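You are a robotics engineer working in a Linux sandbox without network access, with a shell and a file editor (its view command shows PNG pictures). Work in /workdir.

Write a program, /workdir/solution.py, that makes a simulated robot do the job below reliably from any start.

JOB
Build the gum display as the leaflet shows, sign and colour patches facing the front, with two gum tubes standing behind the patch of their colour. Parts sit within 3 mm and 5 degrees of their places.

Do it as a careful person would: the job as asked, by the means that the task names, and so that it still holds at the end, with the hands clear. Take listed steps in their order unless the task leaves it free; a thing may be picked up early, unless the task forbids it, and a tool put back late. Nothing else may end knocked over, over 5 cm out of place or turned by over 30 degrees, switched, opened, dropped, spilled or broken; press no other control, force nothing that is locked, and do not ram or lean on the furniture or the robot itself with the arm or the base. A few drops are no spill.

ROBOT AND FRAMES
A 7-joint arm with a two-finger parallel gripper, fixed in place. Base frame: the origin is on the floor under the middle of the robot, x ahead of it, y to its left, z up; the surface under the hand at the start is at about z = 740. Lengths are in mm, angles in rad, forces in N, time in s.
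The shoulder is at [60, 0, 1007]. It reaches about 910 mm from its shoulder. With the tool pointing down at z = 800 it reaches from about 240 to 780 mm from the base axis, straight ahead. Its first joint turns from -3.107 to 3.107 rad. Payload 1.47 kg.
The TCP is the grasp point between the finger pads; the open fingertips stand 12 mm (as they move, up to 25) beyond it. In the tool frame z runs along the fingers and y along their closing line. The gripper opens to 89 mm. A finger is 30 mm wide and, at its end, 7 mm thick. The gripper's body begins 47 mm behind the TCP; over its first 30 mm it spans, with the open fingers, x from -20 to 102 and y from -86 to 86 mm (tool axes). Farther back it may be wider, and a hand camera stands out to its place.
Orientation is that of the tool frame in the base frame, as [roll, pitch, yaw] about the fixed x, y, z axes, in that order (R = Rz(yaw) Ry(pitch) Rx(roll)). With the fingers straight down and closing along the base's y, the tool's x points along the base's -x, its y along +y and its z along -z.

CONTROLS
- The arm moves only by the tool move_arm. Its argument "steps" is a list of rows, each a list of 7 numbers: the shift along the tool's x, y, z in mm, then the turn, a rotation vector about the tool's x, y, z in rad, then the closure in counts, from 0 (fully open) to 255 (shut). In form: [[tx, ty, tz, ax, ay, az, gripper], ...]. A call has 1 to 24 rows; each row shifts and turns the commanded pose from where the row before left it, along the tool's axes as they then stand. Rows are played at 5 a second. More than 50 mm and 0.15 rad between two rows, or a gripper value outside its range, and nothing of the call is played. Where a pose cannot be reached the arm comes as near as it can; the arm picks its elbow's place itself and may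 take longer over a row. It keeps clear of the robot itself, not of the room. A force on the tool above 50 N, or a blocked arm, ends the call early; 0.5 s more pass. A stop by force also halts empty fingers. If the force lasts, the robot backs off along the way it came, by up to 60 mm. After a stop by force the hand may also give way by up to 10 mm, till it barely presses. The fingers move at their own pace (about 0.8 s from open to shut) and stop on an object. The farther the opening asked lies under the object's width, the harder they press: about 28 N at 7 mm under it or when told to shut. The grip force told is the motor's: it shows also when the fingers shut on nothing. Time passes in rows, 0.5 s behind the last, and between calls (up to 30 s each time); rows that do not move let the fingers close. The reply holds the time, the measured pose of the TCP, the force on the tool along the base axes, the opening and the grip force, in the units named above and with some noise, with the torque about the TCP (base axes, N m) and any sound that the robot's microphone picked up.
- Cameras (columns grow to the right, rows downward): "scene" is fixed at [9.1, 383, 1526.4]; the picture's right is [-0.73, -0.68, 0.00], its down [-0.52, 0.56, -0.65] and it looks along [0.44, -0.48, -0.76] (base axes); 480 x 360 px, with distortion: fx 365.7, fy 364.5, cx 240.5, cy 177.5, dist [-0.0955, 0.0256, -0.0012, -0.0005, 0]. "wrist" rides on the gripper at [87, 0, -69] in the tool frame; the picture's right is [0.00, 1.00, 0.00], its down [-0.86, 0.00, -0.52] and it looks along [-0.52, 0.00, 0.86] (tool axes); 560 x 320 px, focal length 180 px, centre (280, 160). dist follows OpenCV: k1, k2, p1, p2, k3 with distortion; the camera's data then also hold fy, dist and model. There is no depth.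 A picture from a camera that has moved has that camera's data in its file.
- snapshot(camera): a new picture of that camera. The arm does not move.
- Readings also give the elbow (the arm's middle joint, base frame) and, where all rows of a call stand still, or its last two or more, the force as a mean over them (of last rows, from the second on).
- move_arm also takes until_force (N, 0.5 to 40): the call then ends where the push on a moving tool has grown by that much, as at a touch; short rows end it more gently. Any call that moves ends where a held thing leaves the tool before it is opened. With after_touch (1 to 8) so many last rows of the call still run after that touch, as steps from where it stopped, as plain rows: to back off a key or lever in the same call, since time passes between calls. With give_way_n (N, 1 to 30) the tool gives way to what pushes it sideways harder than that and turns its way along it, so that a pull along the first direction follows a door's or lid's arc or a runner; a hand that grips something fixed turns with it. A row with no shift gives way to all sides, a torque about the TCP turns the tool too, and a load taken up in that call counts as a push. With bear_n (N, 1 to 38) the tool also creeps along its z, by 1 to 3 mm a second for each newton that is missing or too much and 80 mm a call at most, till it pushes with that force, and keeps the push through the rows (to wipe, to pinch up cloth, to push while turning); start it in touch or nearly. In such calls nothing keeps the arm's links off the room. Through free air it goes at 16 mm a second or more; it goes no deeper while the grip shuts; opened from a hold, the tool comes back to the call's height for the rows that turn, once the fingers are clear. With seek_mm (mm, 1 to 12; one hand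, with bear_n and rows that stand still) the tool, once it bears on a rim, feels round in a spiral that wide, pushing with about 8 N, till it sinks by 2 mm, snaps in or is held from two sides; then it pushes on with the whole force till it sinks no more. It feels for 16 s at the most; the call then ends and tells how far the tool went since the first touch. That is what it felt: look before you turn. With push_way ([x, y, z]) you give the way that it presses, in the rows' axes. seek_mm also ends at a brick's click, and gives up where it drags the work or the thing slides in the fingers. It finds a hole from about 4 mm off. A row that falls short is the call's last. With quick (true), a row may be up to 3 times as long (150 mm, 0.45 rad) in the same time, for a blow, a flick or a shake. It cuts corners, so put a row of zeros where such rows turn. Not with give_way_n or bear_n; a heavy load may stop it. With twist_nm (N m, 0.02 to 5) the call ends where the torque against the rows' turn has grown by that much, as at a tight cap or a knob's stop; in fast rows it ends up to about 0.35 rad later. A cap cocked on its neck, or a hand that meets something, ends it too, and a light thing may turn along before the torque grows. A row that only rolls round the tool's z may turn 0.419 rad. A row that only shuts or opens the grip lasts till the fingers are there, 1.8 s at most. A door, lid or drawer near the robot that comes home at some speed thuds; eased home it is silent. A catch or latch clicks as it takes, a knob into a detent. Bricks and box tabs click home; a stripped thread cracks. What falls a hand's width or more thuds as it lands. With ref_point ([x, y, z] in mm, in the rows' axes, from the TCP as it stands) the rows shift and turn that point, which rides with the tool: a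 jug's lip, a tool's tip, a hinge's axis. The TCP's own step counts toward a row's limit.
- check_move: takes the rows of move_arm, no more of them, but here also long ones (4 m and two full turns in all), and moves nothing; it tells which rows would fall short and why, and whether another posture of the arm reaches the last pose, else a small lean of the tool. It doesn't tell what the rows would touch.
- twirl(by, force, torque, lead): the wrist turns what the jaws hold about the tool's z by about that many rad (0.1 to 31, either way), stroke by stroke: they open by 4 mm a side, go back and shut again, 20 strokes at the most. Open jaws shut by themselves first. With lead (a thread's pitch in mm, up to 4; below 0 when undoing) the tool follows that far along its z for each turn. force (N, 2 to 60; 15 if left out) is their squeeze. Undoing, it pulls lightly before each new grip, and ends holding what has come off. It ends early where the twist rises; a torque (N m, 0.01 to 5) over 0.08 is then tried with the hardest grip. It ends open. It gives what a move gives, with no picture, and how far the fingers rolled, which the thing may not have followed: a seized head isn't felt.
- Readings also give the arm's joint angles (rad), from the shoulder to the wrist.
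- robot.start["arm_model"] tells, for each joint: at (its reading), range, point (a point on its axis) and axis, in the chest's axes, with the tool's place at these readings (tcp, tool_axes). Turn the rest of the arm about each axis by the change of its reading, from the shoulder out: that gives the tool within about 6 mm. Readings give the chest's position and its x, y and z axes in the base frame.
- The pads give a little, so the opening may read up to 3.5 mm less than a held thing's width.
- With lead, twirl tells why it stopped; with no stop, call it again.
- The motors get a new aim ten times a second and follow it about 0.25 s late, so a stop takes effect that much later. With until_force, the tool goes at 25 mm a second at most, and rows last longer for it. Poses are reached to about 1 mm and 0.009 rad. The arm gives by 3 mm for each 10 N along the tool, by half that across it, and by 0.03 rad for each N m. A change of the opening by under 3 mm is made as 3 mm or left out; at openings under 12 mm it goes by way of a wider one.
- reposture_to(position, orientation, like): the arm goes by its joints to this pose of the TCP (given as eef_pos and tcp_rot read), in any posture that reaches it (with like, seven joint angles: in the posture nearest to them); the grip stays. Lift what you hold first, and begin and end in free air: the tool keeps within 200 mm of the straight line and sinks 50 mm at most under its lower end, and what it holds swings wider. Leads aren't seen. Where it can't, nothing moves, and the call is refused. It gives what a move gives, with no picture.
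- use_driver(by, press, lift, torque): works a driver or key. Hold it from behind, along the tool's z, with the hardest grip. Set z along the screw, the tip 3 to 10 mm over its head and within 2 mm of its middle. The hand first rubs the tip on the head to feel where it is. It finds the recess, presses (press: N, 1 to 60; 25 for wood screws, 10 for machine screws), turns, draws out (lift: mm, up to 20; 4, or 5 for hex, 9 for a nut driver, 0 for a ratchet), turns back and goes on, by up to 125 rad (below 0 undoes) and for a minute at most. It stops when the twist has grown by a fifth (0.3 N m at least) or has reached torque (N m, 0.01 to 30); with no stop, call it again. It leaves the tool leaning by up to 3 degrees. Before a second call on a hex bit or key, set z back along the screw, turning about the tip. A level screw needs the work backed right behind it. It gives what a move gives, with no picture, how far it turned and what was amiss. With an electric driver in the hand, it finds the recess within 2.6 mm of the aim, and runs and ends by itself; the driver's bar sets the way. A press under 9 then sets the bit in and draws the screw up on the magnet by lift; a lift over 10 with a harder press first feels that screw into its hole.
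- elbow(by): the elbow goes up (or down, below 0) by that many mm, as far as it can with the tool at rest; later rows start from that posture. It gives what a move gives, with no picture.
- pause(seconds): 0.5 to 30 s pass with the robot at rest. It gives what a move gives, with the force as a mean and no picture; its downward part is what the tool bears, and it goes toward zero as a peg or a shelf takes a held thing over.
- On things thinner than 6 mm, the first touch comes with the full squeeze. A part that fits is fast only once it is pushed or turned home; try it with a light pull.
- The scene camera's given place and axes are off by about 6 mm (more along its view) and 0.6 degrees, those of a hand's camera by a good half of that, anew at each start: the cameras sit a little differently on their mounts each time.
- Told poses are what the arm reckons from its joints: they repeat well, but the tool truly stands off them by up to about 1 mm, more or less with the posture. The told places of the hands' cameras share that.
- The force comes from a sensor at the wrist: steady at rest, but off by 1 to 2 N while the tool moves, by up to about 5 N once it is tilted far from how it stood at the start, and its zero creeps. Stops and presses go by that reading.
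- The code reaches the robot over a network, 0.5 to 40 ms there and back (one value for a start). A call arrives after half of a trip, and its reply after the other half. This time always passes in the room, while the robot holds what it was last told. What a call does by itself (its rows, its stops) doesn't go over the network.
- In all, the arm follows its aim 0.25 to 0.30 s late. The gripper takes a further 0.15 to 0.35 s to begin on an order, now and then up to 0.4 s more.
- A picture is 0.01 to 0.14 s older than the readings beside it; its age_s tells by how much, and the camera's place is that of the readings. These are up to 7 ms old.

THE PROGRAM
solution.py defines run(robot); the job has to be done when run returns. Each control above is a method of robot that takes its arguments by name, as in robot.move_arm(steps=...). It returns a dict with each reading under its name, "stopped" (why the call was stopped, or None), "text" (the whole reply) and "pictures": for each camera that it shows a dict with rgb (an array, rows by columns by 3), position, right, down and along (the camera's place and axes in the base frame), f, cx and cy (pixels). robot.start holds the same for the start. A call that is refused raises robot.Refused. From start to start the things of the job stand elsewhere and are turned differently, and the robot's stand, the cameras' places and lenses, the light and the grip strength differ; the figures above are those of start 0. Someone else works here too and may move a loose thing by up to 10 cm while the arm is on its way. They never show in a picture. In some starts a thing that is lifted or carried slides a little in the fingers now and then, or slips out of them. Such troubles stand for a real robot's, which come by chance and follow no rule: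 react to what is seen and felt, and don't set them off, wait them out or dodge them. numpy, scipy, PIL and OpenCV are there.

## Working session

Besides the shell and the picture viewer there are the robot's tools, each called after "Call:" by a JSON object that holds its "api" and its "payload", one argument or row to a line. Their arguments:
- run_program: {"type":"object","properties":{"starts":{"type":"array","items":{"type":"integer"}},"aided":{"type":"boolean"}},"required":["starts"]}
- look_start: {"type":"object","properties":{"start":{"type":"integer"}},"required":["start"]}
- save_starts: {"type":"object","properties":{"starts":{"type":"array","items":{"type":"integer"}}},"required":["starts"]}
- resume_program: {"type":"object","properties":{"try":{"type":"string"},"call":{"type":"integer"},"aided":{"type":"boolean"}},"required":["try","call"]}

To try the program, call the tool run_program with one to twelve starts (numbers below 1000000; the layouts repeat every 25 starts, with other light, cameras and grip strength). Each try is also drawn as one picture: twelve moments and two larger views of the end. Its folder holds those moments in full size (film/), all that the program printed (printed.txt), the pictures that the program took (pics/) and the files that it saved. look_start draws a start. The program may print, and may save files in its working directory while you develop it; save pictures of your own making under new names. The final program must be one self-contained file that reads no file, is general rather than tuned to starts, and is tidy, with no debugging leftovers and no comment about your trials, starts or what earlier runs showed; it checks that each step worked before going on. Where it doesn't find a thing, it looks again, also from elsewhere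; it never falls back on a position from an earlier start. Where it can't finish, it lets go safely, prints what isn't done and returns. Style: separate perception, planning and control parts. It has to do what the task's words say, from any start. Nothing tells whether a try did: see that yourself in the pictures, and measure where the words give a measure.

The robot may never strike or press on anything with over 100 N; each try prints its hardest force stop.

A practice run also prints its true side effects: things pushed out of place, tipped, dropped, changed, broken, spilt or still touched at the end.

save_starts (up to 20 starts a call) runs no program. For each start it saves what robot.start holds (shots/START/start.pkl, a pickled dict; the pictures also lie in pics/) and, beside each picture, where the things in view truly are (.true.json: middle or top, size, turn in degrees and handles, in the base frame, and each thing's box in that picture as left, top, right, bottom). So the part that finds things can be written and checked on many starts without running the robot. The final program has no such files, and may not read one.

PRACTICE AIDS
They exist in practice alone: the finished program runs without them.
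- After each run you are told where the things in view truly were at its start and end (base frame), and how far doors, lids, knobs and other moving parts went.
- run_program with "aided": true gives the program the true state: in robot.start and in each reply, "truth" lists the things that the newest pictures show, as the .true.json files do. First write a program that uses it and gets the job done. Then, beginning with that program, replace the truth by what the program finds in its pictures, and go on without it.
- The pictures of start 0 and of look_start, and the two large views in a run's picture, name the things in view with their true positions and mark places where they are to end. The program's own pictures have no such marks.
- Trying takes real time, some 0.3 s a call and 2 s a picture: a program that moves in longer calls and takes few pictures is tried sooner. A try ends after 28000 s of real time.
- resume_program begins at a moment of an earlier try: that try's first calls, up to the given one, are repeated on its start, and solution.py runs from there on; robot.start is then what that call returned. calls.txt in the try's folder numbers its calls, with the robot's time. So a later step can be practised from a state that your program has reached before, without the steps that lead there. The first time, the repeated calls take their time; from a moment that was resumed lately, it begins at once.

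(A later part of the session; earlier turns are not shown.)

View /workdir/tmp/a.png

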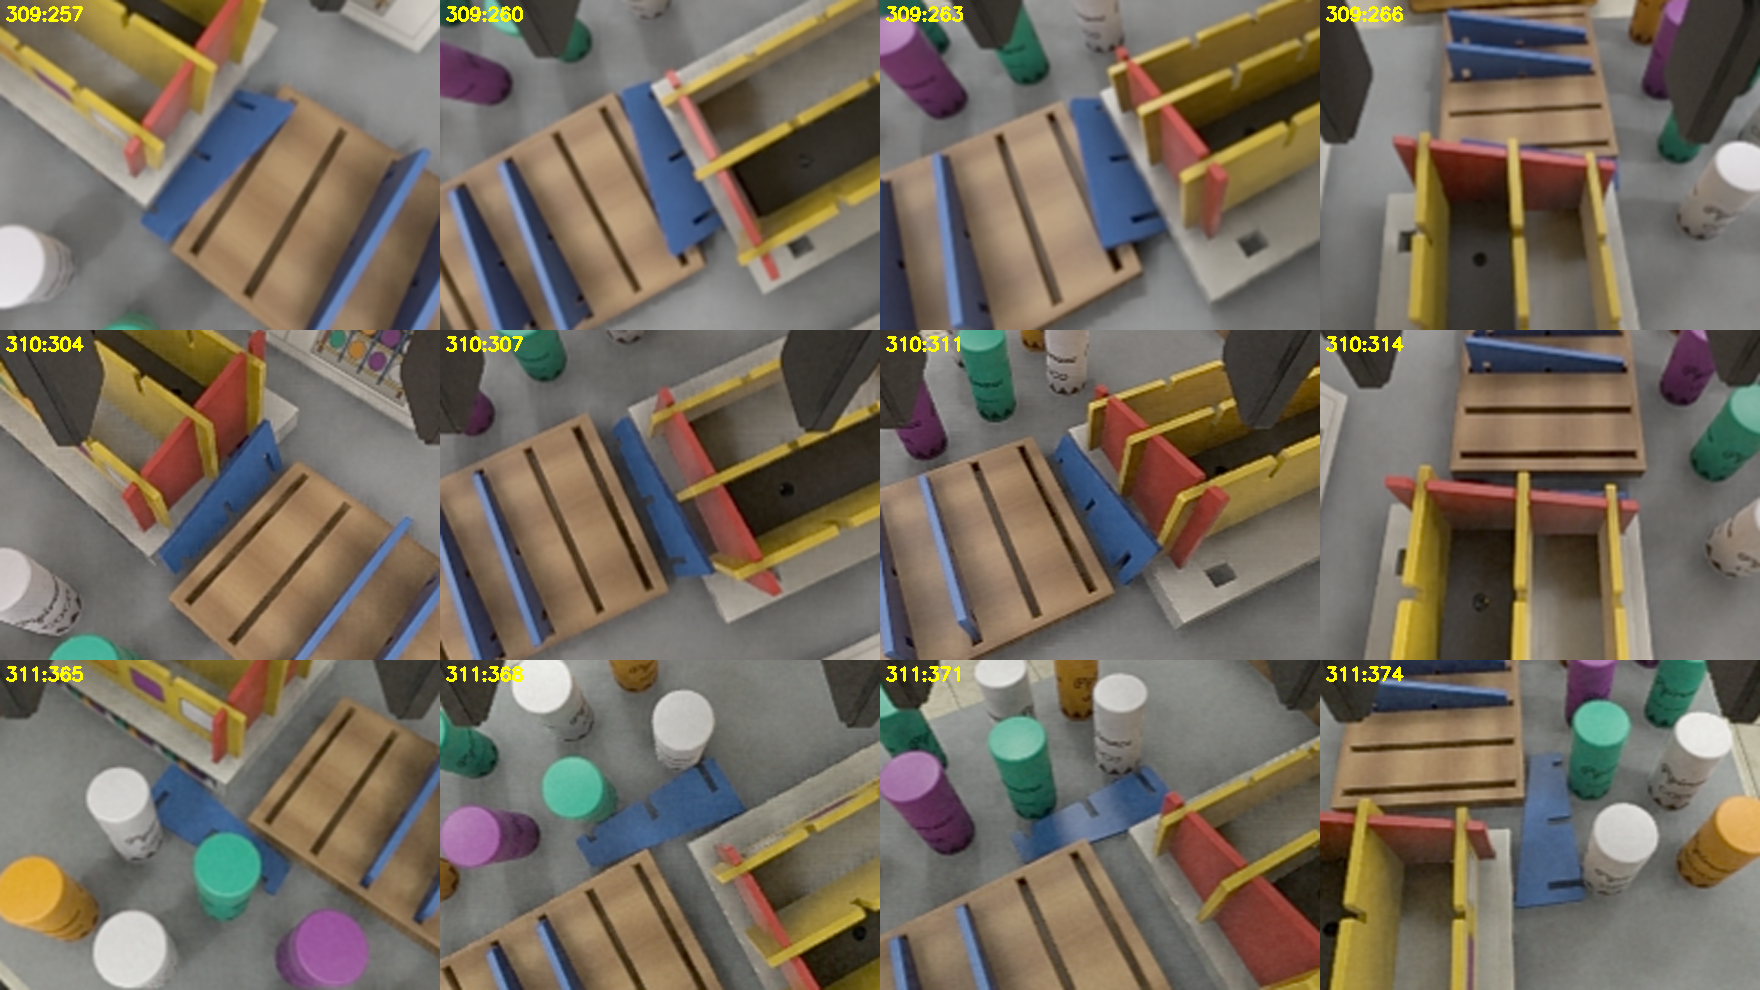

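View /workdir/runs/058_start320/film.png

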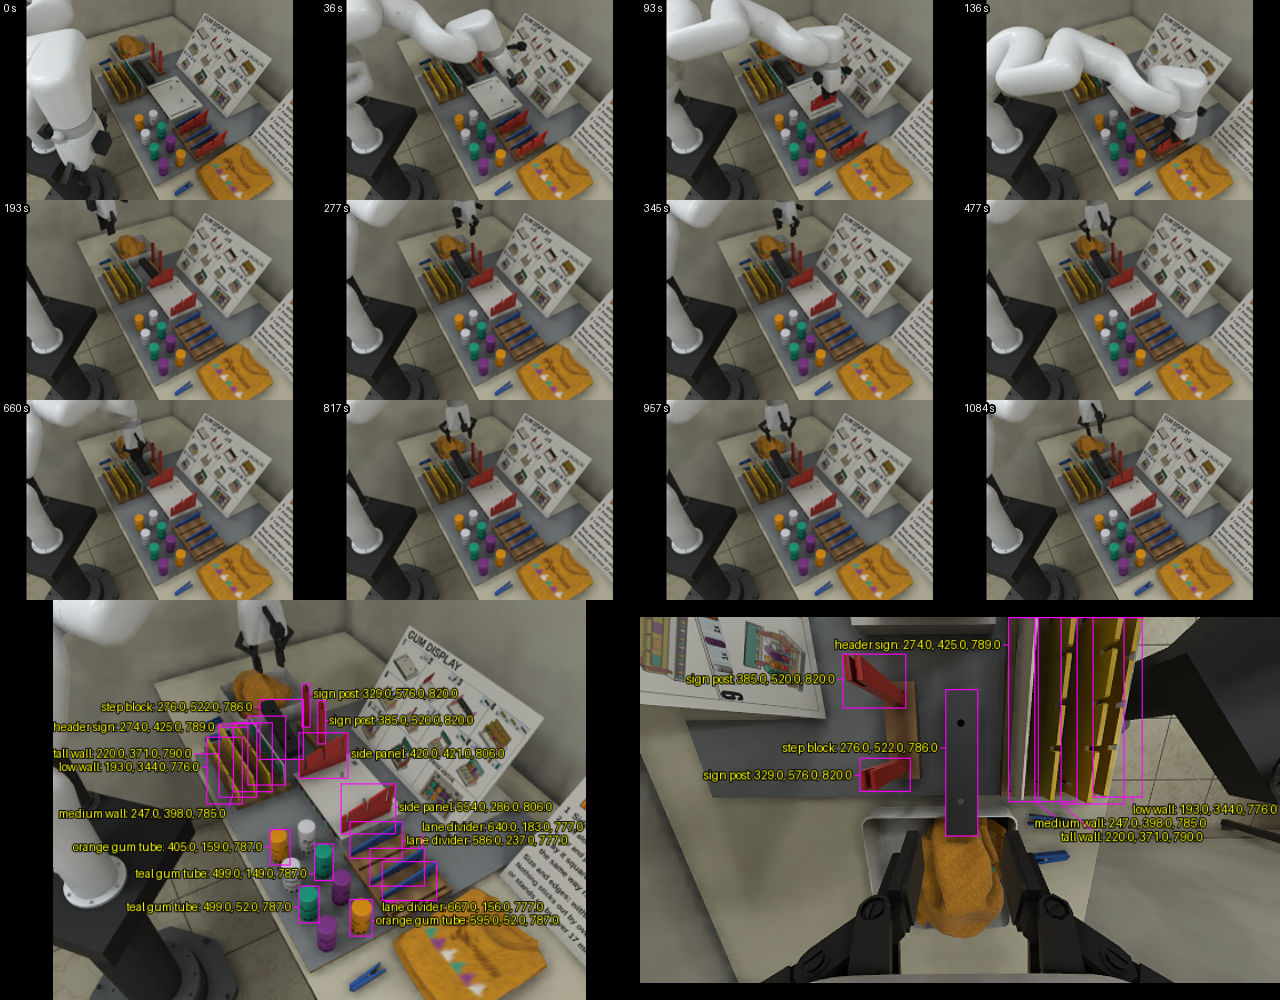

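```bash
cd /workdir && cat t_ov.py; cat src/z_dev.py; cat src/b_edges.py
```

```text
import sys
from kv import *
run=sys.argv[1]; K=kept(run); x0,y0,x1,y1,z=map(float,sys.argv[2].split(','))
ims=[]
for n in sys.argv[3:]:
    v,b,l,k=state(run,int(n),K)
    im=np.uint8(255*(v.rgb[:,:,::-1]/255)**.7)
    im=cv2.resize(im,None,fx=z,fy=z,interpolation=cv2.INTER_CUBIC)
    B=b+l+([Body(k['held'][0],SHAPES[k['held'][0]],k['tool']@k['held'][1])] if k['held'] else [])+([Body(k['stray'][0],SHAPES[k['stray'][0]],k['stray'][1])] if k['stray'] else [])
    for body in B:
        t=Traces(v,body,[x for x in B if x is not body],2,spacing=5)
        for p in t.places: cv2.circle(im,tuple(np.int32(np.round((p+.5)*z-.5))),1,(255,255,0) if body.shape is not BASE else (255,0,255),-1)
    im=im[::-1,::-1][int(y0*z):int(y1*z),int(x0*z):int(x1*z)].copy()
    cv2.putText(im,n,(10,30),0,.8,(0,255,255),2); ims.append(im)
grid(ims,3 if len(ims)%3==0 else 2)


np.set_printoptions(precision=2, suppress=True, linewidth=200)
CALLS = [0]
KEPT = {}
SHARES = np.zeros(3)
LOG = []
TRUTH = [None]
def note(*items):
    LOG.append(" ".join(str(round(float(i), 2) if isinstance(i, (float, np.floating)) else i) for i in items))
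class counted:
    def __init__(self, robot):
        self.robot = robot
        if RESUME: self.start = {**robot.start, "pictures": robot.snapshot(camera="wrist")["pictures"]}
    def __getattr__(self, name):
        thing = getattr(self.robot, name)
        if callable(thing) and name[0].islower():
            def call(**kw):
                CALLS[0] += 1
                reply = thing(**kw)
                if name == "snapshot": TRUTH[0] = reply.get("truth")
                return reply
            return call
        return thing
def log_reading(arm):
    r = arm.reading
    if any(w in r["text"].lower() for w in ("heard", "thud", "sound", "click")): note("SOUND", CALLS[0], r["text"][-300:].replace("\n", " | "))
    if not r["stopped"] and "short" in r["text"]: note("   TEXT", CALLS[0], r["text"][:500].replace("\n", " | "))
    if r["stopped"]:
        why = r["stopped"].replace("the force on the tool changed by as much as was asked", "touch").split("; the commanded")[0]
        note("   stopped:", CALLS[0], why[:160], arm.tool[:3, 3], r["force"], arm.opening)
def keep(bench):
    note("   snap", CALLS[0])
    KEPT[CALLS[0]] = dict(tool=bench.arm.tool, mount=bench.mount, opening=bench.arm.opening, grey=bench.grey, display=bench.display, truth=TRUTH[0],
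                          built=[(b.name, b.pose, b.sunk) for b in bench.built], loose=[(b.name, b.pose, b.sunk) for b in bench.loose],
                          racks=[(b.name, b.pose) for b in bench.racks], stray=bench.stray and (bench.stray.name, bench.stray.pose), held=bench.held and (bench.held.name, bench.held.pose))
def dump():
    import pickle
    pickle.dump(KEPT, open("kept.pkl", "wb"))
    open("log.txt", "w").write("\n".join(LOG) + "\n")
class Done(Exception): pass
def dev_tests(job):
    arm, bench = job.arm, job.bench
    steps = building_steps() + stocking_steps(FLAVOURS)
    for name, point, roll, yaw in TESTS:
        step = next(s for s in steps if s.name == name)
        first = [True]
        def insert(step):
            if first[0]:
                first[0] = False
                frame = bench.display @ upright(np.array(point) - BASE_HEIGHT * Z, yaw) @ pose((0, 0, 0), turn(np.array(roll)))
                bench.travel(job.seat(frame))
                arm.open_to(FULL_OPENING); arm.rest(4)
                arm.grip_width = 0.0; raise Setback("TEST DROP")
            job.set_down(job.grasp.part.pose)
            bench.find_stray()
            raise Done()
        job.insert = insert
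        try:
            job.take_step(step)
        except Done:
            print("RECOVERED", name, CALLS[0])
        except Trouble as trouble:
            print("FAILED", name, trouble, CALLS[0]); job.stand_down(); bench.stray = None
        dump()
class Done(Exception): pass
RESUME = None
def dev_resume(job):
    import pickle
    here = job.arm.tool[:3, 3]
    run, call, count = RESUME if not isinstance(RESUME, list) else min(RESUME, key=lambda r: np.linalg.norm(pickle.load(open("/workdir/runs/%s/kept.pkl" % r[0], "rb"))[r[1] + 1]["tool"][:3, 3] - here))
    K = pickle.load(open("/workdir/runs/%s/kept.pkl" % run, "rb")); k = K[min([n for n in K if n > call] or [max(K)])]
    bench = job.bench; CALLS[0] = call
    bench.mount, bench.grey, bench.display = k["mount"], k["grey"], k["display"]
    bench.built = [Body(n, SHAPES[n], p, s) for n, p, s in k["built"]]
    bench.loose = [Body(n, SHAPES[n], p, s) for n, p, s in k["loose"]]
    names = {"panel": "side panel", "divider": "lane divider", "post": "sign post", "sign": "header sign", "wall": "low wall"}
    bench.racks = [rack_under(Body(names[n.split()[-1]], SHAPES[names[n.split()[-1]]], p), bench.mat) for n, p in k["racks"]]
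    job.colours = list(FLAVOURS)
    if k["stray"]:
        bench.stray = Body(k["stray"][0], SHAPES[k["stray"][0]], k["stray"][1]); job.start_afresh()
    for step in (building_steps() + stocking_steps(FLAVOURS))[len(bench.built):][:count]:
        job.take_step(step)

FORCED = None
def dev_forced(job):
    arm, bench = job.arm, job.bench
    rng = np.random.default_rng(int(arm.robot.start["pictures"]["wrist"]["rgb"].astype(int).sum()))
    chosen = list(FORCED) if isinstance(FORCED, list) else list(rng.choice(12, FORCED[0], replace=False)) + list(12 + rng.choice(8, FORCED[1], replace=False))
    take_step = job.take_step
    def limited(step):
        if isinstance(FORCED, list) and len(bench.built) > max(FORCED): raise Trouble("TEST OVER")
        take_step(step)
    job.take_step = limited
    original = job.hover
    def hover(goal, height):
        if len(bench.built) in chosen:
            chosen.remove(len(bench.built))
            path = arm.path(tuple(bench.way_to(arm.aim, shifted(job.seat(goal), (height + 22) * Z), bench.held)), 42.0)
            k = int(rng.integers(0, len(path) - 2)); first = max(0, k - 15)
            if first: arm.play(path[:first])
            rows, poses = arm.rows(path[first:k + 3])
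            for row in rows[k - first:]: row[6] = closure_for(arm.grip_width + 8)
            arm.reading = arm.robot.move_arm(steps=rows); arm.aim = arm.tool; arm.grip_width = 0.0
            arm.rest(3)
            raise Setback("TEST DROP")
        return original(goal, height)
    job.hover = hover


# ======================================================================================
# Perception: pictures, and fitting known shapes to their edges
# ======================================================================================

HUES = {  # middle and half width of the hue in degrees, least saturation
    "red": (2, 17, 0.42), "orange": (38, 17, 0.62), "yellow": (48, 15, 0.5),
    "teal": (162, 30, 0.35), "blue": (221, 24, 0.3), "purple": (298, 28, 0.3),
}


def ramp(value, zero, one):
    return np.clip((value - zero) / (one - zero), 0, 1)


def likeness(rgb, colour, grey):
    """How much each pixel looks like the colour, from 0 to 1; grey is the mat's colour."""
    balanced = np.float32(rgb * (grey.mean() / grey))
    hue, saturation, value = cv2.split(cv2.cvtColor(balanced, cv2.COLOR_RGB2HSV))
    if colour in HUES:
        middle, width, least = HUES[colour]
        apart = np.abs((hue - middle + 180) % 360 - 180)
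        return ramp(apart, width, 0.6 * width) * ramp(saturation, 0.65 * least, least)
    brightness = np.log(np.maximum(value, 1) / grey.mean())
    if colour == "black":
        return ramp(brightness, -0.2, -1.0) * ramp(saturation, 0.6, 0.4)
    return ramp(brightness, -0.2, 0.35) * ramp(saturation, 0.35, 0.22)


def pixels(image, places):
    """The image's values at places between its pixels."""
    places = np.float32(places)
    grid = places.reshape(len(places), -1, 2)
    values = cv2.remap(image, grid[..., 0], grid[..., 1], cv2.INTER_LINEAR, borderMode=cv2.BORDER_REPLICATE)
    return values.reshape(places.shape[:-1] + image.shape[2:])


def told_place(picture):
    axes = np.array([picture["right"], picture["down"], picture["along"]], float).T
    return pose(picture["position"], Rotation.from_matrix(axes).as_matrix())


class View:
    """A picture with its camera's pose (x right, y down, z along) and the hand that shows in it."""

    LIP = 44  # rows of the hand camera's picture that its housing may cover
    FAR = 5000.0

    def __init__(self, picture, place, hand_body=None, grey=None):
        self.rgb = np.float32(picture["rgb"])
        self.focal = np.array([picture["f"], picture.get("fy", picture["f"])])
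        self.centre = np.array([picture["cx"], picture["cy"]]) - 0.5
        self.lens = picture.get("dist")
        self.place = place
        self.hand = hand_body
        self.grey = np.median(self.rgb.reshape(-1, 3), axis=0) if grey is None else grey
        self.maps = {}

    @property
    def eye(self):
        return self.place[:3, 3]

    @cached_property
    def tones(self):
        """The picture on a scale on which dark and bright edges have a like contrast."""
        return 16 * np.sqrt(self.rgb + 8)

    def likeness(self, colour):
        if colour not in self.maps:
            self.maps[colour] = likeness(cv2.GaussianBlur(self.rgb, (0, 0), 0.6), colour, self.grey)
        return self.maps[colour]

    def prominence(self, colour):
        """How much each pixel stands out in the colour. White has to be brighter than the greys round it."""
        if colour != "white":
            return ramp(self.likeness(colour), 0, 0.4 if colour == "black" else 1)
        levels = np.log(cv2.GaussianBlur(self.rgb, (0, 0), 0.8) / self.grey + 1e-3)
        brightness = levels.max(axis=2)
        neutral = ramp(brightness - levels.min(axis=2), 0.22, 0.13) * ramp(levels[..., 1] - levels[..., 2], 0.1, 0.06)
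        usual = np.median(np.r_[brightness[(neutral * self.open_pixels > 0.5) & (brightness > -0.3)], 0])
        white = np.float32(neutral * ramp(brightness - usual, 0, 0.3))
        return cv2.morphologyEx(white, cv2.MORPH_CLOSE, np.ones((5, 5), np.uint8))

    def project(self, points):
        """The pixels of points, and whether they lie in the picture."""
        local = carry(inverse(self.place), points)
        flat = local[..., :2] / np.maximum(local[..., 2:], 1.0)
        spread = (flat ** 2).sum(axis=-1, keepdims=True)
        inside = local[..., 2] > 10
        if self.lens is not None:
            k1, k2, p1, p2, k3 = self.lens
            inside &= spread[..., 0] < 1.2 * ((self.centre / self.focal) ** 2).sum() + 0.2
            flat = (flat * (1 + spread * (k1 + spread * (k2 + spread * k3)) + 2 * flat @ [[p2], [p1]])
                    + spread * [p2, p1])
        places = flat * self.focal + self.centre
        size = np.array(self.rgb.shape[1::-1]) - (0, self.LIP if self.hand else 0)
        return places, inside & ((places > 2) & (places < size - 3)).all(axis=-1)

    def pull(self, points, normals):
        """How many pixels each point moves along its normal for a mm along x, y and z."""
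        local = carry(inverse(self.place), points)
        flat = normals * self.focal / local[:, 2:]
        return np.c_[flat, -(flat * local[:, :2]).sum(axis=1) / local[:, 2]] @ self.place[:3, :3].T

    def hides(self, body, points, grow):
        """Which of the points the body covers."""
        back = inverse(body.pose)
        eye, local = carry(back, self.eye), carry(back, points)
        near = np.flatnonzero(body.shape.box.blocks(eye, local, grow))
        hidden = np.zeros(len(points), bool)
        for solid in body.shape.solids:
            if len(near) and solid.distance(eye[None])[0] > 3 + grow or grow < 0:
                hidden[near] |= solid.blocks(eye, local[near], grow)
        return hidden

    def depth(self, points):
        return (points - self.eye) @ self.place[:3, 2]

    def nearest(self, bodies, margin):
        """For each pixel, a depth up to which none of the bodies comes within the margin of it."""
        depths = np.full(self.rgb.shape[:2], self.FAR, np.float32)
        pieces = [carry(body.pose, solid.corners) for body in bodies for solid in body.shape.solids]
        for corners in sorted(pieces, key=lambda corners: -self.depth(corners).min()):
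            if (least := self.depth(corners).min()) > 10:
                outline = np.int32(np.clip(self.project(corners)[0], -3000, 3000))
                cv2.fillConvexPoly(depths, cv2.convexHull(outline), float(least))
        return cv2.erode(depths, np.ones((2 * margin + 1,) * 2, np.uint8))

    def free_of(self, bodies, margin):
        """1 where the picture shows none of the bodies within that many pixels, else 0."""
        return np.float32(self.nearest(bodies, margin) == self.FAR)

    @cached_property
    def open_pixels(self):
        return self.free_of([self.hand] * bool(self.hand), 6)


class Traces:
    """Points on the edges of a body that a view should show, with the picture across each."""

    STEP = 0.25

    def __init__(self, view, body, scenery, reach, spacing=3.5):
        self.view = view
        table = body.shape.samples
        sight = carry(inverse(body.pose), view.eye) - table["point"]
        shown = [(table[face] * sight).sum(axis=1) > 0 for face in ("face", "other_face")]
        profile = shown[0] != shown[1]
        rows = np.flatnonzero((profile | shown[0] & ~table["round"]) & (table["point"][:, 2] > body.sunk))
        points = carry(body.pose, table["point"][rows])
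        places, inside = view.project(points)
        inside[inside] = ~view.hides(body, points[inside], -0.05)
        for other in scenery + [view.hand] * bool(view.hand):
            inside[inside] = ~view.hides(other, points[inside], 1.2)
        rows, points, places = rows[inside], points[inside], places[inside]

        axes = body.pose[:3, :3]
        run = (view.project(points + 0.1 * table["tangent"][rows] @ axes.T)[0] - places) * 10
        scale = np.linalg.norm(run, axis=1)
        normals = unit(np.c_[-run[:, 1], run[:, 0]])
        outward = (table["face"][rows] + table["other_face"][rows]) @ axes.T
        normals[(view.pull(points, normals) * outward).sum(axis=1) < 0] *= -1
        stride = np.maximum(np.round(spacing / (Shape.SPACING * scale + 1e-3)), 1)
        keep = (table["rank"][rows] % stride == 0) & (table["margin"][rows] * scale > 1.6)
        self.crowded = self._crowded(places, normals, table["edge"][rows])[keep]
        self.points, self.places, self.normals = points[keep], places[keep], normals[keep]
        self.profile = profile[rows][keep]
        self.trust = self._trust(self.normals, table["edge"][rows][keep])
        self.steps = np.arange(-reach - 2, reach + 2.01, self.STEP)
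        self.strength = self._strength(body.shape.colour) if len(self) else np.zeros((0, len(self.steps)))

    def __len__(self):
        return len(self.points)

    @staticmethod
    def _crowded(places, normals, edges):
        """Points with another edge so close beside them that the two blur into one."""
        crowded = np.zeros(len(places), bool)
        first, second = cKDTree(places).query_pairs(3.5, output_type="ndarray").T
        apart = np.abs(((places[first] - places[second]) * normals[first]).sum(axis=1))
        parallel = np.abs((normals[first] * normals[second]).sum(axis=1)) > 0.9
        close = (edges[first] != edges[second]) & parallel & (apart > 0.45) & (apart < 2.2)
        crowded[first[close]] = crowded[second[close]] = True
        return crowded

    @staticmethod
    def _trust(normals, edges):
        """A weight for each point: the points of one straight stretch share their errors."""
        stretch = 16 * edges + np.rint(np.arctan2(normals[:, 1], normals[:, 0]) * 4 / np.pi) % 8
        _, member, size = np.unique(stretch, return_inverse=True, return_counts=True)
        return 1 / (1 + size[member] / 6)

    def _strength(self, colour):
        """The contrast at each step along the normals, where the body's colour lies inside."""
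        line = self.places[:, None] + self.steps[:, None] * self.normals[:, None]
        beside = np.c_[-self.normals[:, 1], self.normals[:, 0]][:, None]
        tones = np.mean([pixels(self.view.tones, line + k * beside) for k in (-1, 0, 1)], axis=0)
        slope = gaussian_filter1d(tones, 0.6 / self.STEP, axis=1, order=1) / self.STEP
        strength = np.linalg.norm(slope, axis=2)
        if colour in HUES:
            inner = pixels(self.view.likeness(colour), line - 1.5 * self.normals[:, None])
            strength *= gaussian_filter1d(ramp(inner, 0.0, 0.3), 1.5 / self.STEP, axis=1) > 0.25
        return strength

    def peaks(self, reach, about=0.0):
        """For each point the step to the best edge within reach of about, and whether there is one."""
        middle = self.strength[:, 1:-1]
        summit = (middle >= self.strength[:, :-2]) & (middle > self.strength[:, 2:]) & (middle > 4.5)
        summit &= (self.strength[:, :-2] > 0) & (self.strength[:, 2:] > 0)
        steps = self.steps[1:-1] - np.reshape(about, (-1, 1))
        merit = np.where(summit & (np.abs(steps) <= reach), middle * np.exp(-(steps / reach) ** 2), 0)
        best, row = merit.argmax(axis=1) + 1, np.arange(len(self))
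        left, top, right = (self.strength[row, best + k] for k in (-1, 0, 1))
        fine = (left - right) / (2 * np.minimum(left - 2 * top + right, -1e-6))
        return self.steps[best] + self.STEP * np.clip(fine, -1, 1), merit.max(axis=1, initial=0) > 0

    def slopes(self, frame):
        """How far each point moves across its edge for a twist of the frame that carries it."""
        pull = self.view.pull(self.points, self.normals)
        return np.c_[pull @ frame[:3, :3], np.cross(self.points - frame[:3, 3], pull) @ frame[:3, :3]]


def robust_step(slopes, misses, trust, drift, spread, scale):
    """The least-squares step for edge misses with outliers, and for a prior on each unknown."""
    step = np.zeros(len(spread))
    for width in scale * np.array([4, 2, 1.5, 1, 1, 1]):
        weights = trust / (1 + ((misses - slopes @ step) / width) ** 2) ** 2 / 0.35 ** 2
        normal = slopes.T @ (slopes * weights[:, None]) + np.diag(1 / spread ** 2)
        step = np.linalg.solve(normal, slopes.T @ (weights * misses) - drift / spread ** 2)
    return step, np.linalg.inv(normal)


@dataclass
class Fit:
    pose: np.ndarray
    support: float      # the share of edge points found, with weight on those that run crosswise
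    count: int          # how many edge points were found
    expected: int       # how many should have shown
    doubt: np.ndarray   # the covariance of the pose, as a twist along its own axes


def trace_all(views, bodies, scenery, reach, spacing=3.5):
    traces = [Traces(view, body, [other for other in bodies if other is not body] + scenery, reach, spacing)
              for view in views for body in bodies]
    return [trace for trace in traces if len(trace)]


def search(views, bodies, scenery, frame, ranges, reach):
    """The frame at which the bodies' edges gather most contrast, out of a grid of twists.

    ranges maps an axis of the twist to the values to try on it."""
    traces = trace_all(views, bodies, scenery, reach, spacing=6)
    if not traces:
        return frame
    grid = np.stack(np.meshgrid(*ranges.values(), indexing="ij"), axis=-1).reshape(-1, len(ranges))
    score = np.zeros(len(grid))
    for trace in traces:
        strength = gaussian_filter1d(trace.strength / (trace.strength + 10), 0.6 / Traces.STEP, axis=1)
        strength[:, [0, -1]] = np.median(strength)
        places = (trace.slopes(frame)[:, list(ranges)] @ grid.T - trace.steps[0]) / Traces.STEP
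        columns = np.clip(np.rint(places).astype(int), 0, len(trace.steps) - 1)
        score += np.take_along_axis(strength, columns, axis=1).sum(axis=0)
    twist = np.zeros(6)
    twist[list(ranges)] = grid[score.argmax()]
    return nudged(frame, twist)


def fit(views, bodies, scenery, frame, spread, start=None, reaches=(2.5, 1.5, 1.2)):
    """Moves bodies that are fixed to a frame till their edges lie on those in the views.

    spread tells how far the frame is expected to lie from where it is given. Blur makes
    outlines look a little wider or narrower than they are; that swell is a seventh unknown."""
    spread, current = np.asarray(spread, float), frame if start is None else start
    for reach in reaches:
        traces = trace_all(views, moved(bodies, frame, current), scenery, reach)
        if not traces:
            return Fit(current, 0.0, 0, 0, np.diag(spread ** 2))
        misses, found = (np.concatenate(column) for column in zip(*(t.peaks(reach) for t in traces)))
        slopes = np.vstack([np.c_[trace.slopes(current), trace.profile] for trace in traces])
        trust = np.concatenate([trace.trust for trace in traces])
        clear = ~np.concatenate([trace.crowded for trace in traces])
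        use = found & clear
        step, doubt = robust_step(slopes[use], misses[use], trust[use], np.r_[offset(frame, current), 0],
                                  np.r_[spread, 0.4], reach / 2.5)
        current = nudged(current, step[:6])
        good = use & (np.abs(misses - slopes @ step) < 0.85)
        says = (unit(slopes[:, :3]) ** 2)[:, :2]
        says = np.c_[says > 2 * says[:, ::-1], np.ones(len(says))]
        shares = (good @ says + 1) / (clear @ says + 2)
        count, expected, support = int(good.sum()), int(clear.sum()), float(shares[2] + shares.min()) / 2
        SHARES[:] = shares  #DEV
    return Fit(current, support, count, expected, doubt[:6, :6])
```

```bash
cd /workdir && cat src/c_find.py; cat kv.py sub.py build.sh
```

```text
# ======================================================================================
# Perception: finding things
# ======================================================================================

class Chart:
    """Views laid flat onto level slices of a square region, to spot the tops of upright things."""

    def __init__(self, views, centre, radius, cell=2.0):
        self.views, self.cell, self.ballots = views, cell, {}
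        ticks = np.arange(-radius, radius + cell, cell)
        self.ground = np.stack(np.meshgrid(ticks, ticks, indexing="ij"), axis=-1) + centre[:2]

    def slice(self, colour, height):
        """Per cell: the likeness to the colour, and the direction of edges beside that colour.

        The direction is a complex number with twice the angle of the edge's normal."""
        points = np.dstack([self.ground, np.full(self.ground.shape[:2], height)])
        seen, like, edges = 0, 0, 0
        for view in self.views:
            places, inside = view.project(points)
            steepness = unit(view.eye - points)[..., 2]
            weight = inside * pixels(view.open_pixels, places) * ramp(steepness, 0.4, 0.7)
            tones = pixels(view.tones, places)
            slope = cv2.Sobel(tones, -1, 0, 1, scale=1 / 8) + 1j * cv2.Sobel(tones, -1, 1, 0, scale=1 / 8)
            near = pixels(view.likeness(colour), places)
            edge = (slope ** 2).sum(axis=2) / ((np.abs(slope) ** 2).sum(axis=2) + 7 ** 2)
            seen, like = seen + weight, like + weight * near
            edges = edges + weight * edge * cv2.dilate(near, np.ones((5, 5), np.uint8))
        seen = np.maximum(seen, min(1.5, 0.7 * len(self.views)))
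        return like / seen, np.complex64(gaussian_filter(edges / seen, 0.6))

    def votes(self, shape, floor):
        """The places of the shape's top, its yaws, and how well each pair fits the edges."""
        points, normals, probe = shape.crown
        levels, layer = np.unique(np.round((points[:, 2] - probe[2]) / 6) * 6 + probe[2], return_inverse=True)
        likes, edges = zip(*(self.slice(shape.colour, floor + level) for level in levels))
        cells = np.argwhere(likes[np.abs(levels - probe[2]).argmin()] > 0.25)
        border = int(np.linalg.norm(points - probe, axis=1).max() / self.cell) + 2
        edges = np.pad(np.array(edges), ((0, 0), (border, border), (border, border)))
        yaws = np.arange(0, shape.period, min(2 / border, 0.1)) if shape.period else np.zeros(1)
        origins = np.ravel_multi_index((0, *(cells + border).T), edges.shape)[:, None]
        scores = []
        for yaw in yaws:
            steps = np.rint((points - probe) @ turn(Z * yaw).T / self.cell).astype(int)
            strides = (layer * edges.shape[1] + steps[:, 0]) * edges.shape[2] + steps[:, 1]
            directions = np.complex64(np.exp(-2j * (normals + yaw)) / len(points))
            scores.append((edges.ravel()[origins + strides] @ directions).real)
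        return extruded(self.ground[tuple(cells.T)], 2, floor + probe[2]), yaws, np.array(scores)

    def candidates(self, shape, floor, count, taken=()):
        """The likeliest poses of a shape that stands at the floor's height, away from known bodies."""
        if (shape, floor) not in self.ballots:
            self.ballots[shape, floor] = self.votes(shape, floor)
        places, yaws, scores = self.ballots[shape, floor]
        scores, poses = scores.copy(), []
        for body in taken:
            scores[:, body.shape.box.distance(carry(inverse(body.pose), places)) < 8] = 0
        while len(poses) < count and scores.max(initial=0) > 0.06:
            row, column = np.unravel_index(scores.argmax(), scores.shape)
            poses.append(upright(places[column], yaws[row]) @ pose(-shape.crown[2]))
            alike = np.abs(wrapped(yaws - yaws[row])) < 1.6
            scores[np.ix_(alike, np.linalg.norm(places - places[column], axis=1) < 14)] = 0
        return poses

    def find(self, name, mat, known):
        """The best fit of an upright part of that name that isn't known yet, or None."""
        shape, (lift, sunk) = SHAPES[name], footing(name)
        best, body = 0.42, None
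        for guess in self.candidates(shape, mat + lift, 3, known):
            views = sorted(self.views, key=lambda view: np.linalg.norm(view.eye - guess[:3, 3]))[:6]
            trial = Body(name, shape, guess, sunk)
            result = locate(views, trial, known, 4)
            note("   ", name, result.pose[:3, 3], np.degrees(heading(result.pose)), result.support, result.count)  #DEV
            trial = trial.at(result.pose)
            if result.support > best and result.count > 25 and not any(overlap(trial, other) for other in known):
                best, body = result.support, trial
        return body


def overlap(body, other):
    """Whether two bodies claim the same room."""
    inner = carry(body.pose, 0.2 * body.shape.middle + 0.8 * body.shape.skin[::5])
    return (other.shape.hull.distance(carry(inverse(other.pose), inner)) < 3).mean() > 0.1


def locate(views, body, scenery, slack, rise=0.2):
    """Fits an upright body whose place is known to within the slack, and its height to within the rise."""
    span = np.abs(body.shape.bounds[1][:2]).max()
    steps = np.linspace(-slack, slack, 2 * int(slack / 1.2) + 1)
    ranges = {0: steps, 1: steps}
    if body.shape.period:
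        ranges[5] = np.linspace(-1, 1, 11) * min(slack / span, 0.15)
    scale = max(view.focal[0] / np.linalg.norm(view.eye - body.position) for view in views)
    start = search(views, [body], scenery, body.pose, ranges, np.ceil(2 * slack * scale) + 2)
    spread = (slack, slack, rise, 0.002, 0.002, slack / span if body.shape.period else 1e-4)
    return fit(views, [body], scenery, body.pose, spread, start)


class Haze:
    """The room round a point, with how well the views agree on colours that no known thing explains."""

    CELL, RADIUS, HEIGHT = 3.0, 210.0, 180.0

    def __init__(self, views, colours, known, floor_point):
        self.corner = floor_point - (self.RADIUS, self.RADIUS, 3 * self.CELL)
        counts = np.int32(np.array([2 * self.RADIUS, 2 * self.RADIUS, self.HEIGHT]) / self.CELL)
        points = np.moveaxis(np.indices(counts), 0, -1) * self.CELL + self.corner
        parts, ayes, noes = [body for body in known if body.shape is not BASE], 0, 0
        for view in views:
            like = np.max([view.prominence(colour) for colour in colours], axis=0)
            unexplained = view.free_of([body for body in parts if body.shape.colour in colours], 2)
            if BASE.colour in colours:
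                unexplained *= np.maximum(view.free_of(known[:1], 2), 1 - view.free_of(parts, 1))
            places, inside = view.project(points)
            in_front = view.depth(points) < pixels(view.nearest(parts, 1), places)
            ayes = ayes + inside * pixels(view.open_pixels * like * unexplained, places)
            noes = noes + inside * pixels(view.open_pixels * (1 - like), places) * in_front
        density = (ayes / np.maximum(ayes + noes, 2)) ** 3 * before_leaflet(points, known[0].pose)
        self.density = np.pad(density[1:-1, 1:-1, 3:-1], ((1, 1), (1, 1), (3, 1)))
        ground = np.full(counts[:2], floor_point[2])
        for body in known:
            top = body.corners[:, 2].max()
            local = carry(inverse(body.pose), extruded(points[:, :, 0, :2].reshape(-1, 2), 2, body.centre[2]))
            under = body.shape.box.distance(local).reshape(ground.shape) < 25
            ground[under] = np.maximum(ground[under], top)
        self.headroom = points[..., 2] - ground[..., None]
        self.taken = np.zeros(counts)
        for body in [body for body in parts if body.shape.colour]:
            near = ((points > body.corners.min(axis=0)) & (points < body.corners.max(axis=0))).all(axis=-1)
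            local = carry(inverse(body.pose), points[near])
            self.taken[near] += np.min([solid.distance(local) for solid in body.shape.solids], axis=0) < 0

    def scores(self, probes, places, rotations):
        """For each pose, how much denser the haze is at the inner probes than at the outer, if the pose can be."""
        points = probes[:, None] @ rotations.as_matrix().transpose(0, 2, 1) + places[:, None]
        inner, outer = np.moveaxis(points - self.corner, -1, 1) / self.CELL
        contrast = map_coordinates(self.density, inner, order=1) - map_coordinates(self.density, outer, order=1)
        afloat = map_coordinates(self.headroom, (places - self.corner).T / self.CELL, order=0, mode="nearest") > 42
        return (contrast - 3 * map_coordinates(self.taken, inner, order=1)).mean(axis=1) - afloat

    def candidates(self, shape, count, chains=300):
        """The likeliest poses of the shape, by many random climbs from where the haze is dense."""
        random, cells = np.random.default_rng(0), np.argwhere((self.density > 0.35) & (self.headroom < 42))
        if not len(cells):
            return []
        table = shape.samples
        rows = random.choice(len(table["point"]), 90)
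        points, outward = table["point"][rows] - shape.middle, unit(table["face"] + table["other_face"])[rows]
        probes = np.array([points - 3 * outward, points + 8 * outward])
        flips = Rotation.from_rotvec(np.pi * np.vstack([np.zeros((12, 3)), np.eye(3), np.eye(3)[shape.size.argmax()] / 2]))
        places = random.choice(cells, 40 * chains) * self.CELL + self.corner
        rotations = Rotation.from_quat(random.normal(size=(len(places), 4)))
        scores = self.scores(probes, places, rotations)
        best = np.argsort(-scores)[:chains]
        places, rotations, scores = places[best], rotations[best], scores[best]
        for stride in np.geomspace(9, 0.7, 260):
            steps = random.normal(0, stride, (chains, 6)) * (random.random((chains, 6)) < 0.5)
            moves = places + rotations.apply(steps[:, :3])
            turns = rotations * flips[random.integers(len(flips), size=chains)] * Rotation.from_rotvec(steps[:, 3:] / 30)
            trials = self.scores(probes, moves, turns)
            better = trials > scores
            places[better], scores[better] = moves[better], trials[better]
            rotations = Rotation.from_quat(np.where(better[:, None], turns.as_quat(), rotations.as_quat()))
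        poses = []
        for index in np.argsort(-scores):
            guess = pose(places[index], rotations[index].as_matrix()) @ pose(-shape.middle)
            if len(poses) < count and scores[index] > 0.1 and not any(same_pose(shape, guess, other) for other in poses):
                poses.append(guess)
                note("    guess", places[index], guess[:3, 2], scores[index])  #DEV
        return poses


def same_pose(shape, frame, other):
    """Whether the shape looks much the same at both poses."""
    alike = np.diag(frame[:3, :3].T @ other[:3, :3])
    near = np.linalg.norm(carry(frame, shape.middle) - carry(other, shape.middle)) < 12
    return near and alike[2] > 0.95 and (not shape.period or (abs(alike[0]) if shape.period < 4 else alike[0]) > 0.95)


def settle(views, body, known, slack):
    """A body that may lie in any way within the slack of its given pose, as it fits the views, and that fit."""
    shape = body.shape
    if body.pose[2, 2] < -0.5 and body.kind in ("tube", "block", "sign"):  # their outlines hardly have an up and down
        body = body.at(body.pose @ shape.turned(np.pi * X))
    spread = slack * np.array([1, 1, 1, 0.024, 0.024, 0.024 if shape.period else 1e-5])
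    reaches = [reach for reach in (12, 9, 7, 5, 3, 2, 1.5, 1.2) if reach <= slack]
    result = fit(views, [body], known, body.pose @ pose(shape.middle), spread, reaches=reaches)
    note("    fallen", result.pose[:3, 3], result.pose[:3, 2], result.support, result.count, result.expected)  #DEV
    return body.at(result.pose @ pose(-shape.middle)), result


def plausible(part, known, floor):
    """Whether the part rests on the floor or on a known body, and takes no room that is taken."""
    corners = part.corners
    gaps = [body.shape.hull.distance(carry(inverse(body.pose), corners)).min() for body in known]
    twins = [body for body in known if body.shape is part.shape]
    return (min(gaps + [corners[:, 2].min() - floor, clearance(part, known)]) < 5
            and clearance(part, [body for body in known if body.shape.colour]) > -8
            and before_leaflet(part.centre, known[0].pose) and not any(overlap(part, twin) for twin in twins))


def guesses_for(views, former, known, floor_point):
    """Rough poses for a fallen part: its former one, its racks, and where its colour or its top shows."""
    shape = former.shape
    kin = [body for body in known if body.kind == former.kind]
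    guesses = [former.pose] + [rack.pose for rack in kin if not rack.shape.colour]
    guesses += Haze(views, [shape.colour] + ["teal"] * (former.kind == "sign"), known, floor_point).candidates(shape, 12)
    chart = Chart(views, floor_point, Haze.RADIUS)
    for level in LEVELS[1:]:
        guesses += chart.candidates(shape, floor_point[2] + level - 2, 1, [body for body in kin if body.shape is shape])
    return guesses


def find_fallen(views, former, known, floor_point):
    """The part in whatever pose it has come to rest, or None; in doubt, the pose most like its former one.

    The first of the known bodies is the base."""
    shape, random, trials = former.shape, np.random.default_rng(0), []
    guesses = guesses_for(views, former, known, floor_point)
    for slacks in ((5, 12), (12,), (7,)):
        for guess, slack in product(guesses, slacks):
            trial, result = settle(views, Body(former.name, shape, guess), known, slack)
            merit = result.support ** 3 * result.count * (1 + 0.04 * trial.pose[:3, 2] @ former.pose[:3, 2])
            if result.count > 40 and plausible(trial, known, floor_point[2]):
                trials.append((merit, trial, result))
        trials.sort(key=lambda trial: -trial[0])
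        if not trials or trials[0][2].support > 0.8:
            break
        guesses = [swung(shifted(trial.pose, random.normal(0, 4, 3)), trial.centre, random.normal(0, 0.15, 3))
                   for _, trial, _ in trials[:4] * 3]
    part, free_fit = next(((trial, result) for _, trial, result in trials if result.support > 0.62), (None, None))
    note("    best", *[(round(t[2].support, 2), t[2].count) for t in trials[:1]])  #DEV
    if part and not shape.period and part.pose[2, 2] < 0.8:
        part.pose = lying_tube(views, part, known)
    if part and (tilt := np.linalg.norm(levelling(part.pose))) < 0.3:
        flat, result = levelled(views, part, known, floor_point[2] + LEVELS)
        note("    tilt", np.degrees(tilt), free_fit.count, result.count, free_fit.support, result.support)  #DEV
        enough = free_fit.support if clearance(part, known) < 4 else 0.62  # it can't be tilted with nothing to lean on
        if tilt < 0.03 or result.count > 0.93 * free_fit.count or result.support > enough:
            return flat
    return part


def levelled(views, part, known, levels):
    """The part as resting on a face, on one of the levels if it is near one, and the fit of that."""
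    frame = pose(part.centre)
    part = moved([part], frame, pose(part.centre, turn(levelling(part.pose))))[0]
    rise = min(levels - part.corners[:, 2].min(), key=abs)
    note("    rise", rise)  #DEV
    part = part.at(shifted(part.pose, Z * rise * (abs(rise) < 2.5)))
    result = fit(views, [part], known, frame, (2, 2, 0.1, 1e-5, 1e-5, 0.02))
    return moved([part], frame, result.pose)[0], result


def lying_tube(views, tube, known):
    """The tube's pose with its y axis level, and its foot at the end that is printed dark."""
    axis = tube.pose[:3, 2]
    level = unit(np.cross(Z, axis))
    frame = pose(tube.position, np.c_[np.cross(level, axis), level, axis])
    arc = TUBE_RADIUS * np.array([(-np.cos(angle), np.sin(angle)) for angle in np.linspace(-0.9, 0.9, 13)])
    foot, cap = (carry(frame, prism(arc, 2, low, low + 3)) for low in (3, TUBE_HEIGHT - 6))
    contrast = 0.0
    for view in views:
        ends = [pixels(view.tones, view.project(end)[0]).mean(axis=1) for end in (foot, cap)]
        hidden = np.any([view.hides(body, end, 1.0) for body in known + [view.hand] for end in (foot, cap)], axis=0)
        contrast += (ends[1] - ends[0]) @ ~hidden
    note("    tube ends", contrast)  #DEV
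    return frame if contrast > 0 else frame @ tube.shape.turned(np.pi * X)


def calibrate(sightings, mount, display):
    """The hand camera's pose on the tool and the display's pose that best explain the sightings.

    A sighting is a pose of the tool with the fit of the base in a picture taken from there."""
    arm_doubt = np.diag(np.repeat([0.3, 0.001], 3) ** 2)
    whiteners = [np.linalg.inv(np.linalg.cholesky(2 * seen.doubt + arm_doubt)) for _, seen in sightings]

    def misses(unknowns):
        new_mount, new_display = nudged(mount, unknowns[:6]), nudged(display, unknowns[6:])
        rows = [unknowns[:6] / np.repeat([3.5, 0.007], 3), new_display[2, :2] / 0.001]
        for (tool, seen), whitener in zip(sightings, whiteners):
            rows.append(whitener @ offset(seen.pose, tool @ mount @ inverse(tool @ new_mount) @ new_display))
        return np.concatenate(rows)

    best = least_squares(misses, np.zeros(12), loss="soft_l1", f_scale=2, x_scale=np.tile(np.repeat([1, 0.005], 3), 2))
    note("calibration", best.x[:6] * [1, 1, 1, 1e3, 1e3, 1e3], "rms", np.sqrt(np.mean(misses(best.x) ** 2)))  #DEV
    return nudged(mount, best.x[:6]), nudged(display, best.x[6:])


def mat_colour(views, display):
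    """The colour of the mat round the base, by which the other colours are judged."""
    ring = carry(display, [(x, y, -BASE_HEIGHT) for x in (BASE_FRONT - 20, BASE_BACK + 20) for y in range(-100, 101, 5)])
    return np.median(np.vstack([pixels(view.rgb, places)[inside]
                                for view in views for places, inside in [view.project(ring)]]), axis=0)


def face_colours(view, body, scenery, points, colours):
    """How much the given points of a body look like each of the colours, or None if they don't show."""
    points = carry(body.pose, points)
    places, shown = view.project(points)
    for other in scenery + [body, view.hand]:
        shown &= ~view.hides(other, points, -0.2 if other is body else 1.0)
    if shown.mean() < 0.3:
        return None
    return np.array([pixels(view.likeness(colour), places[shown]).mean() for colour in colours])


def read_patches(view, wall, scenery):
    """The colours of the low wall's patches from left to right, if its front shows them all."""
    scores = []
    for lane in LANES:
        patch = [(-THICKNESS / 2, lane + y, PATCH_HEIGHT + z) for y in np.linspace(-13, 13, 9) for z in (-5, -2, 2, 5)]
        scores.append(face_colours(view, wall, scenery, patch, FLAVOURS))
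    if any(score is None for score in scores):
        return None
    note("patches", np.array(scores))  #DEV
    rows, columns = linear_sum_assignment(np.array(scores), maximize=True)
    if np.sort(np.array(scores)[rows, columns])[1] < 0.15:
        return None
    return [FLAVOURS[column] for column in columns]


def read_print(view, sign, scenery):
    """Whether the sign's print is "upright" or "inverted" by where its zigzag border is; None on its back."""
    middle, top = (face_colours(view, sign, scenery, [(-1.5, y, z) for y in range(-95, 96, 3) for z in band], ["teal"])
                   for band in ((22, 30, 42, 50), (62, 64, 66)))
    note("sign green", middle, top)  #DEV
    if middle is None or top is None or middle[0] < 0.2:
        return None
    return "upright" if top[0] > 0.6 * middle[0] else "inverted"


def slide_between(before, after, held):
    """How far a held body has slid down in the fingers from one view to the other, by the look of its top."""
    shape, across = held.shape, unit(held.pose[1, :3] * (1, 1, 0))
    if shape.period:
        across = across.round()
    along = np.cross(Z, across)
    ticks = np.arange(-1, 1, 0.005) * ((shape.hull.corners @ along).max() + 6)
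    sides = np.linspace(-1, 1, 11) * min((shape.hull.corners @ across).max() + 1.5, 6)
    grid = ticks[:, None, None] * along + sides[:, None] * across
    grid[..., 2] = shape.top(grid.reshape(-1, 3)).reshape(grid.shape[:2])
    slides = np.r_[0, np.arange(-5, 30, 0.25)]
    places, shown = before.project(carry(before.hand.pose @ held.pose, grid) - slides[:, None, None, None] * Z)
    shown = (shown & shown[0]).all(axis=2)

    def features(view, spots):
        tones = pixels(view.tones, spots)[..., 3:8, :].mean(axis=-2)
        step = ticks[1] - ticks[0]
        slope = np.linalg.norm(gaussian_filter1d(tones, 0.6 / step, axis=1, order=1), axis=-1) / step
        slope = slope / (slope + 8)
        return shown * (slope - gaussian_filter1d(slope, 4 / step, axis=1)), pixels(view.likeness(shape.colour), spots)

    (old, old_colour), (new, new_colour) = features(before, places[:1]), features(after, places)
    match = (old * new).sum(axis=1) / np.sqrt((old ** 2).sum(axis=1) * (new ** 2).sum(axis=1) + 1e-6)
    change = (shown * ((new_colour - old_colour) ** 2).mean(axis=2)).sum(axis=1) / (shown.sum(axis=1) + 1)
    matt = shape.colour in HUES and held.kind != "tube"  # glare can wash out the colour of a tube's lid
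    merit = match - 5 * change * matt - 0.003 * np.abs(slides) - 0.2 * (np.abs(slides) > 1)
    note("   slide", slides[merit.argmax()], match[merit.argmax()], merit.max() - merit[0])  #DEV
    return max(slides[merit.argmax()], 0.0)
from dv import *
def kept(run):
    return pickle.load(open(run+'/kept.pkl','rb'))
def state(run,n,K=None):
    K=K or kept(run); k=K[n]
    files=sorted(glob.glob(run+'/pics/*_wrist.png'),key=lambda f:int(f.split('/')[-1].split('_')[0]))[1:]
    pic=loadpic(files[sorted(K).index(n)][:-4])
    v=View(pic,k['tool']@k['mount'],hand(k["tool"],k["opening"],False),k['grey'])
    sh=lambda n: BASE if n=='base' else SHAPES[n]
    built=[Body(a,sh(a),k['display']@p,s) for a,p,s in [('base',np.eye(4),-5)]*(not k['built'] or k['built'][0][0]!='base')+k['built']] if k['display'] is not None else []
    loose=[Body(a,sh(a),p,s) for a,p,s in k['loose']]
    return v,built,loose,k
NAMES = {"panel": "side panel", "divider": "lane divider", "post": "sign post", "sign": "header sign", "wall": "low wall"}
def racks_of(k): return [rack_under(Body(NAMES[n.split()[-1]], SHAPES[NAMES[n.split()[-1]]], p), k["display"][2,3]-22) for n, p in k["racks"]]
def sub(path,pairs):
    s=open(path).read()
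    for a,b in pairs:
        assert s.count(a)==1,(path,a,s.count(a))
        s=s.replace(a,b)
    open(path,'w').write(s)
def between(path,start,end,new):
    s=open(path).read()
    assert s.count(start)==1,(start,s.count(start))
    i=s.index(start); j=s.index(end,i+1) if end else len(s)
    open(path,'w').write(s[:i]+new+s[j:])
#!/bin/bash
# dev build: full.py (with notes) -> solution.py ; "./build.sh final" strips the notes
cd /workdir; cat src/[a-g]_*.py > tmp/body.py
if [ "$1" = final ]; then grep -v '#DEV' tmp/body.py > solution.py; else cat tmp/body.py src/z_dev.py tests.py > full.py; cp full.py solution.py; fi
```

```bash
cd /workdir && export OMP_NUM_THREADS=1 OPENBLAS_NUM_THREADS=1 && python t_ov.py runs/058_start320 0,0,560,320,1.6 139 150 172 182
```

```text
(no output)
```

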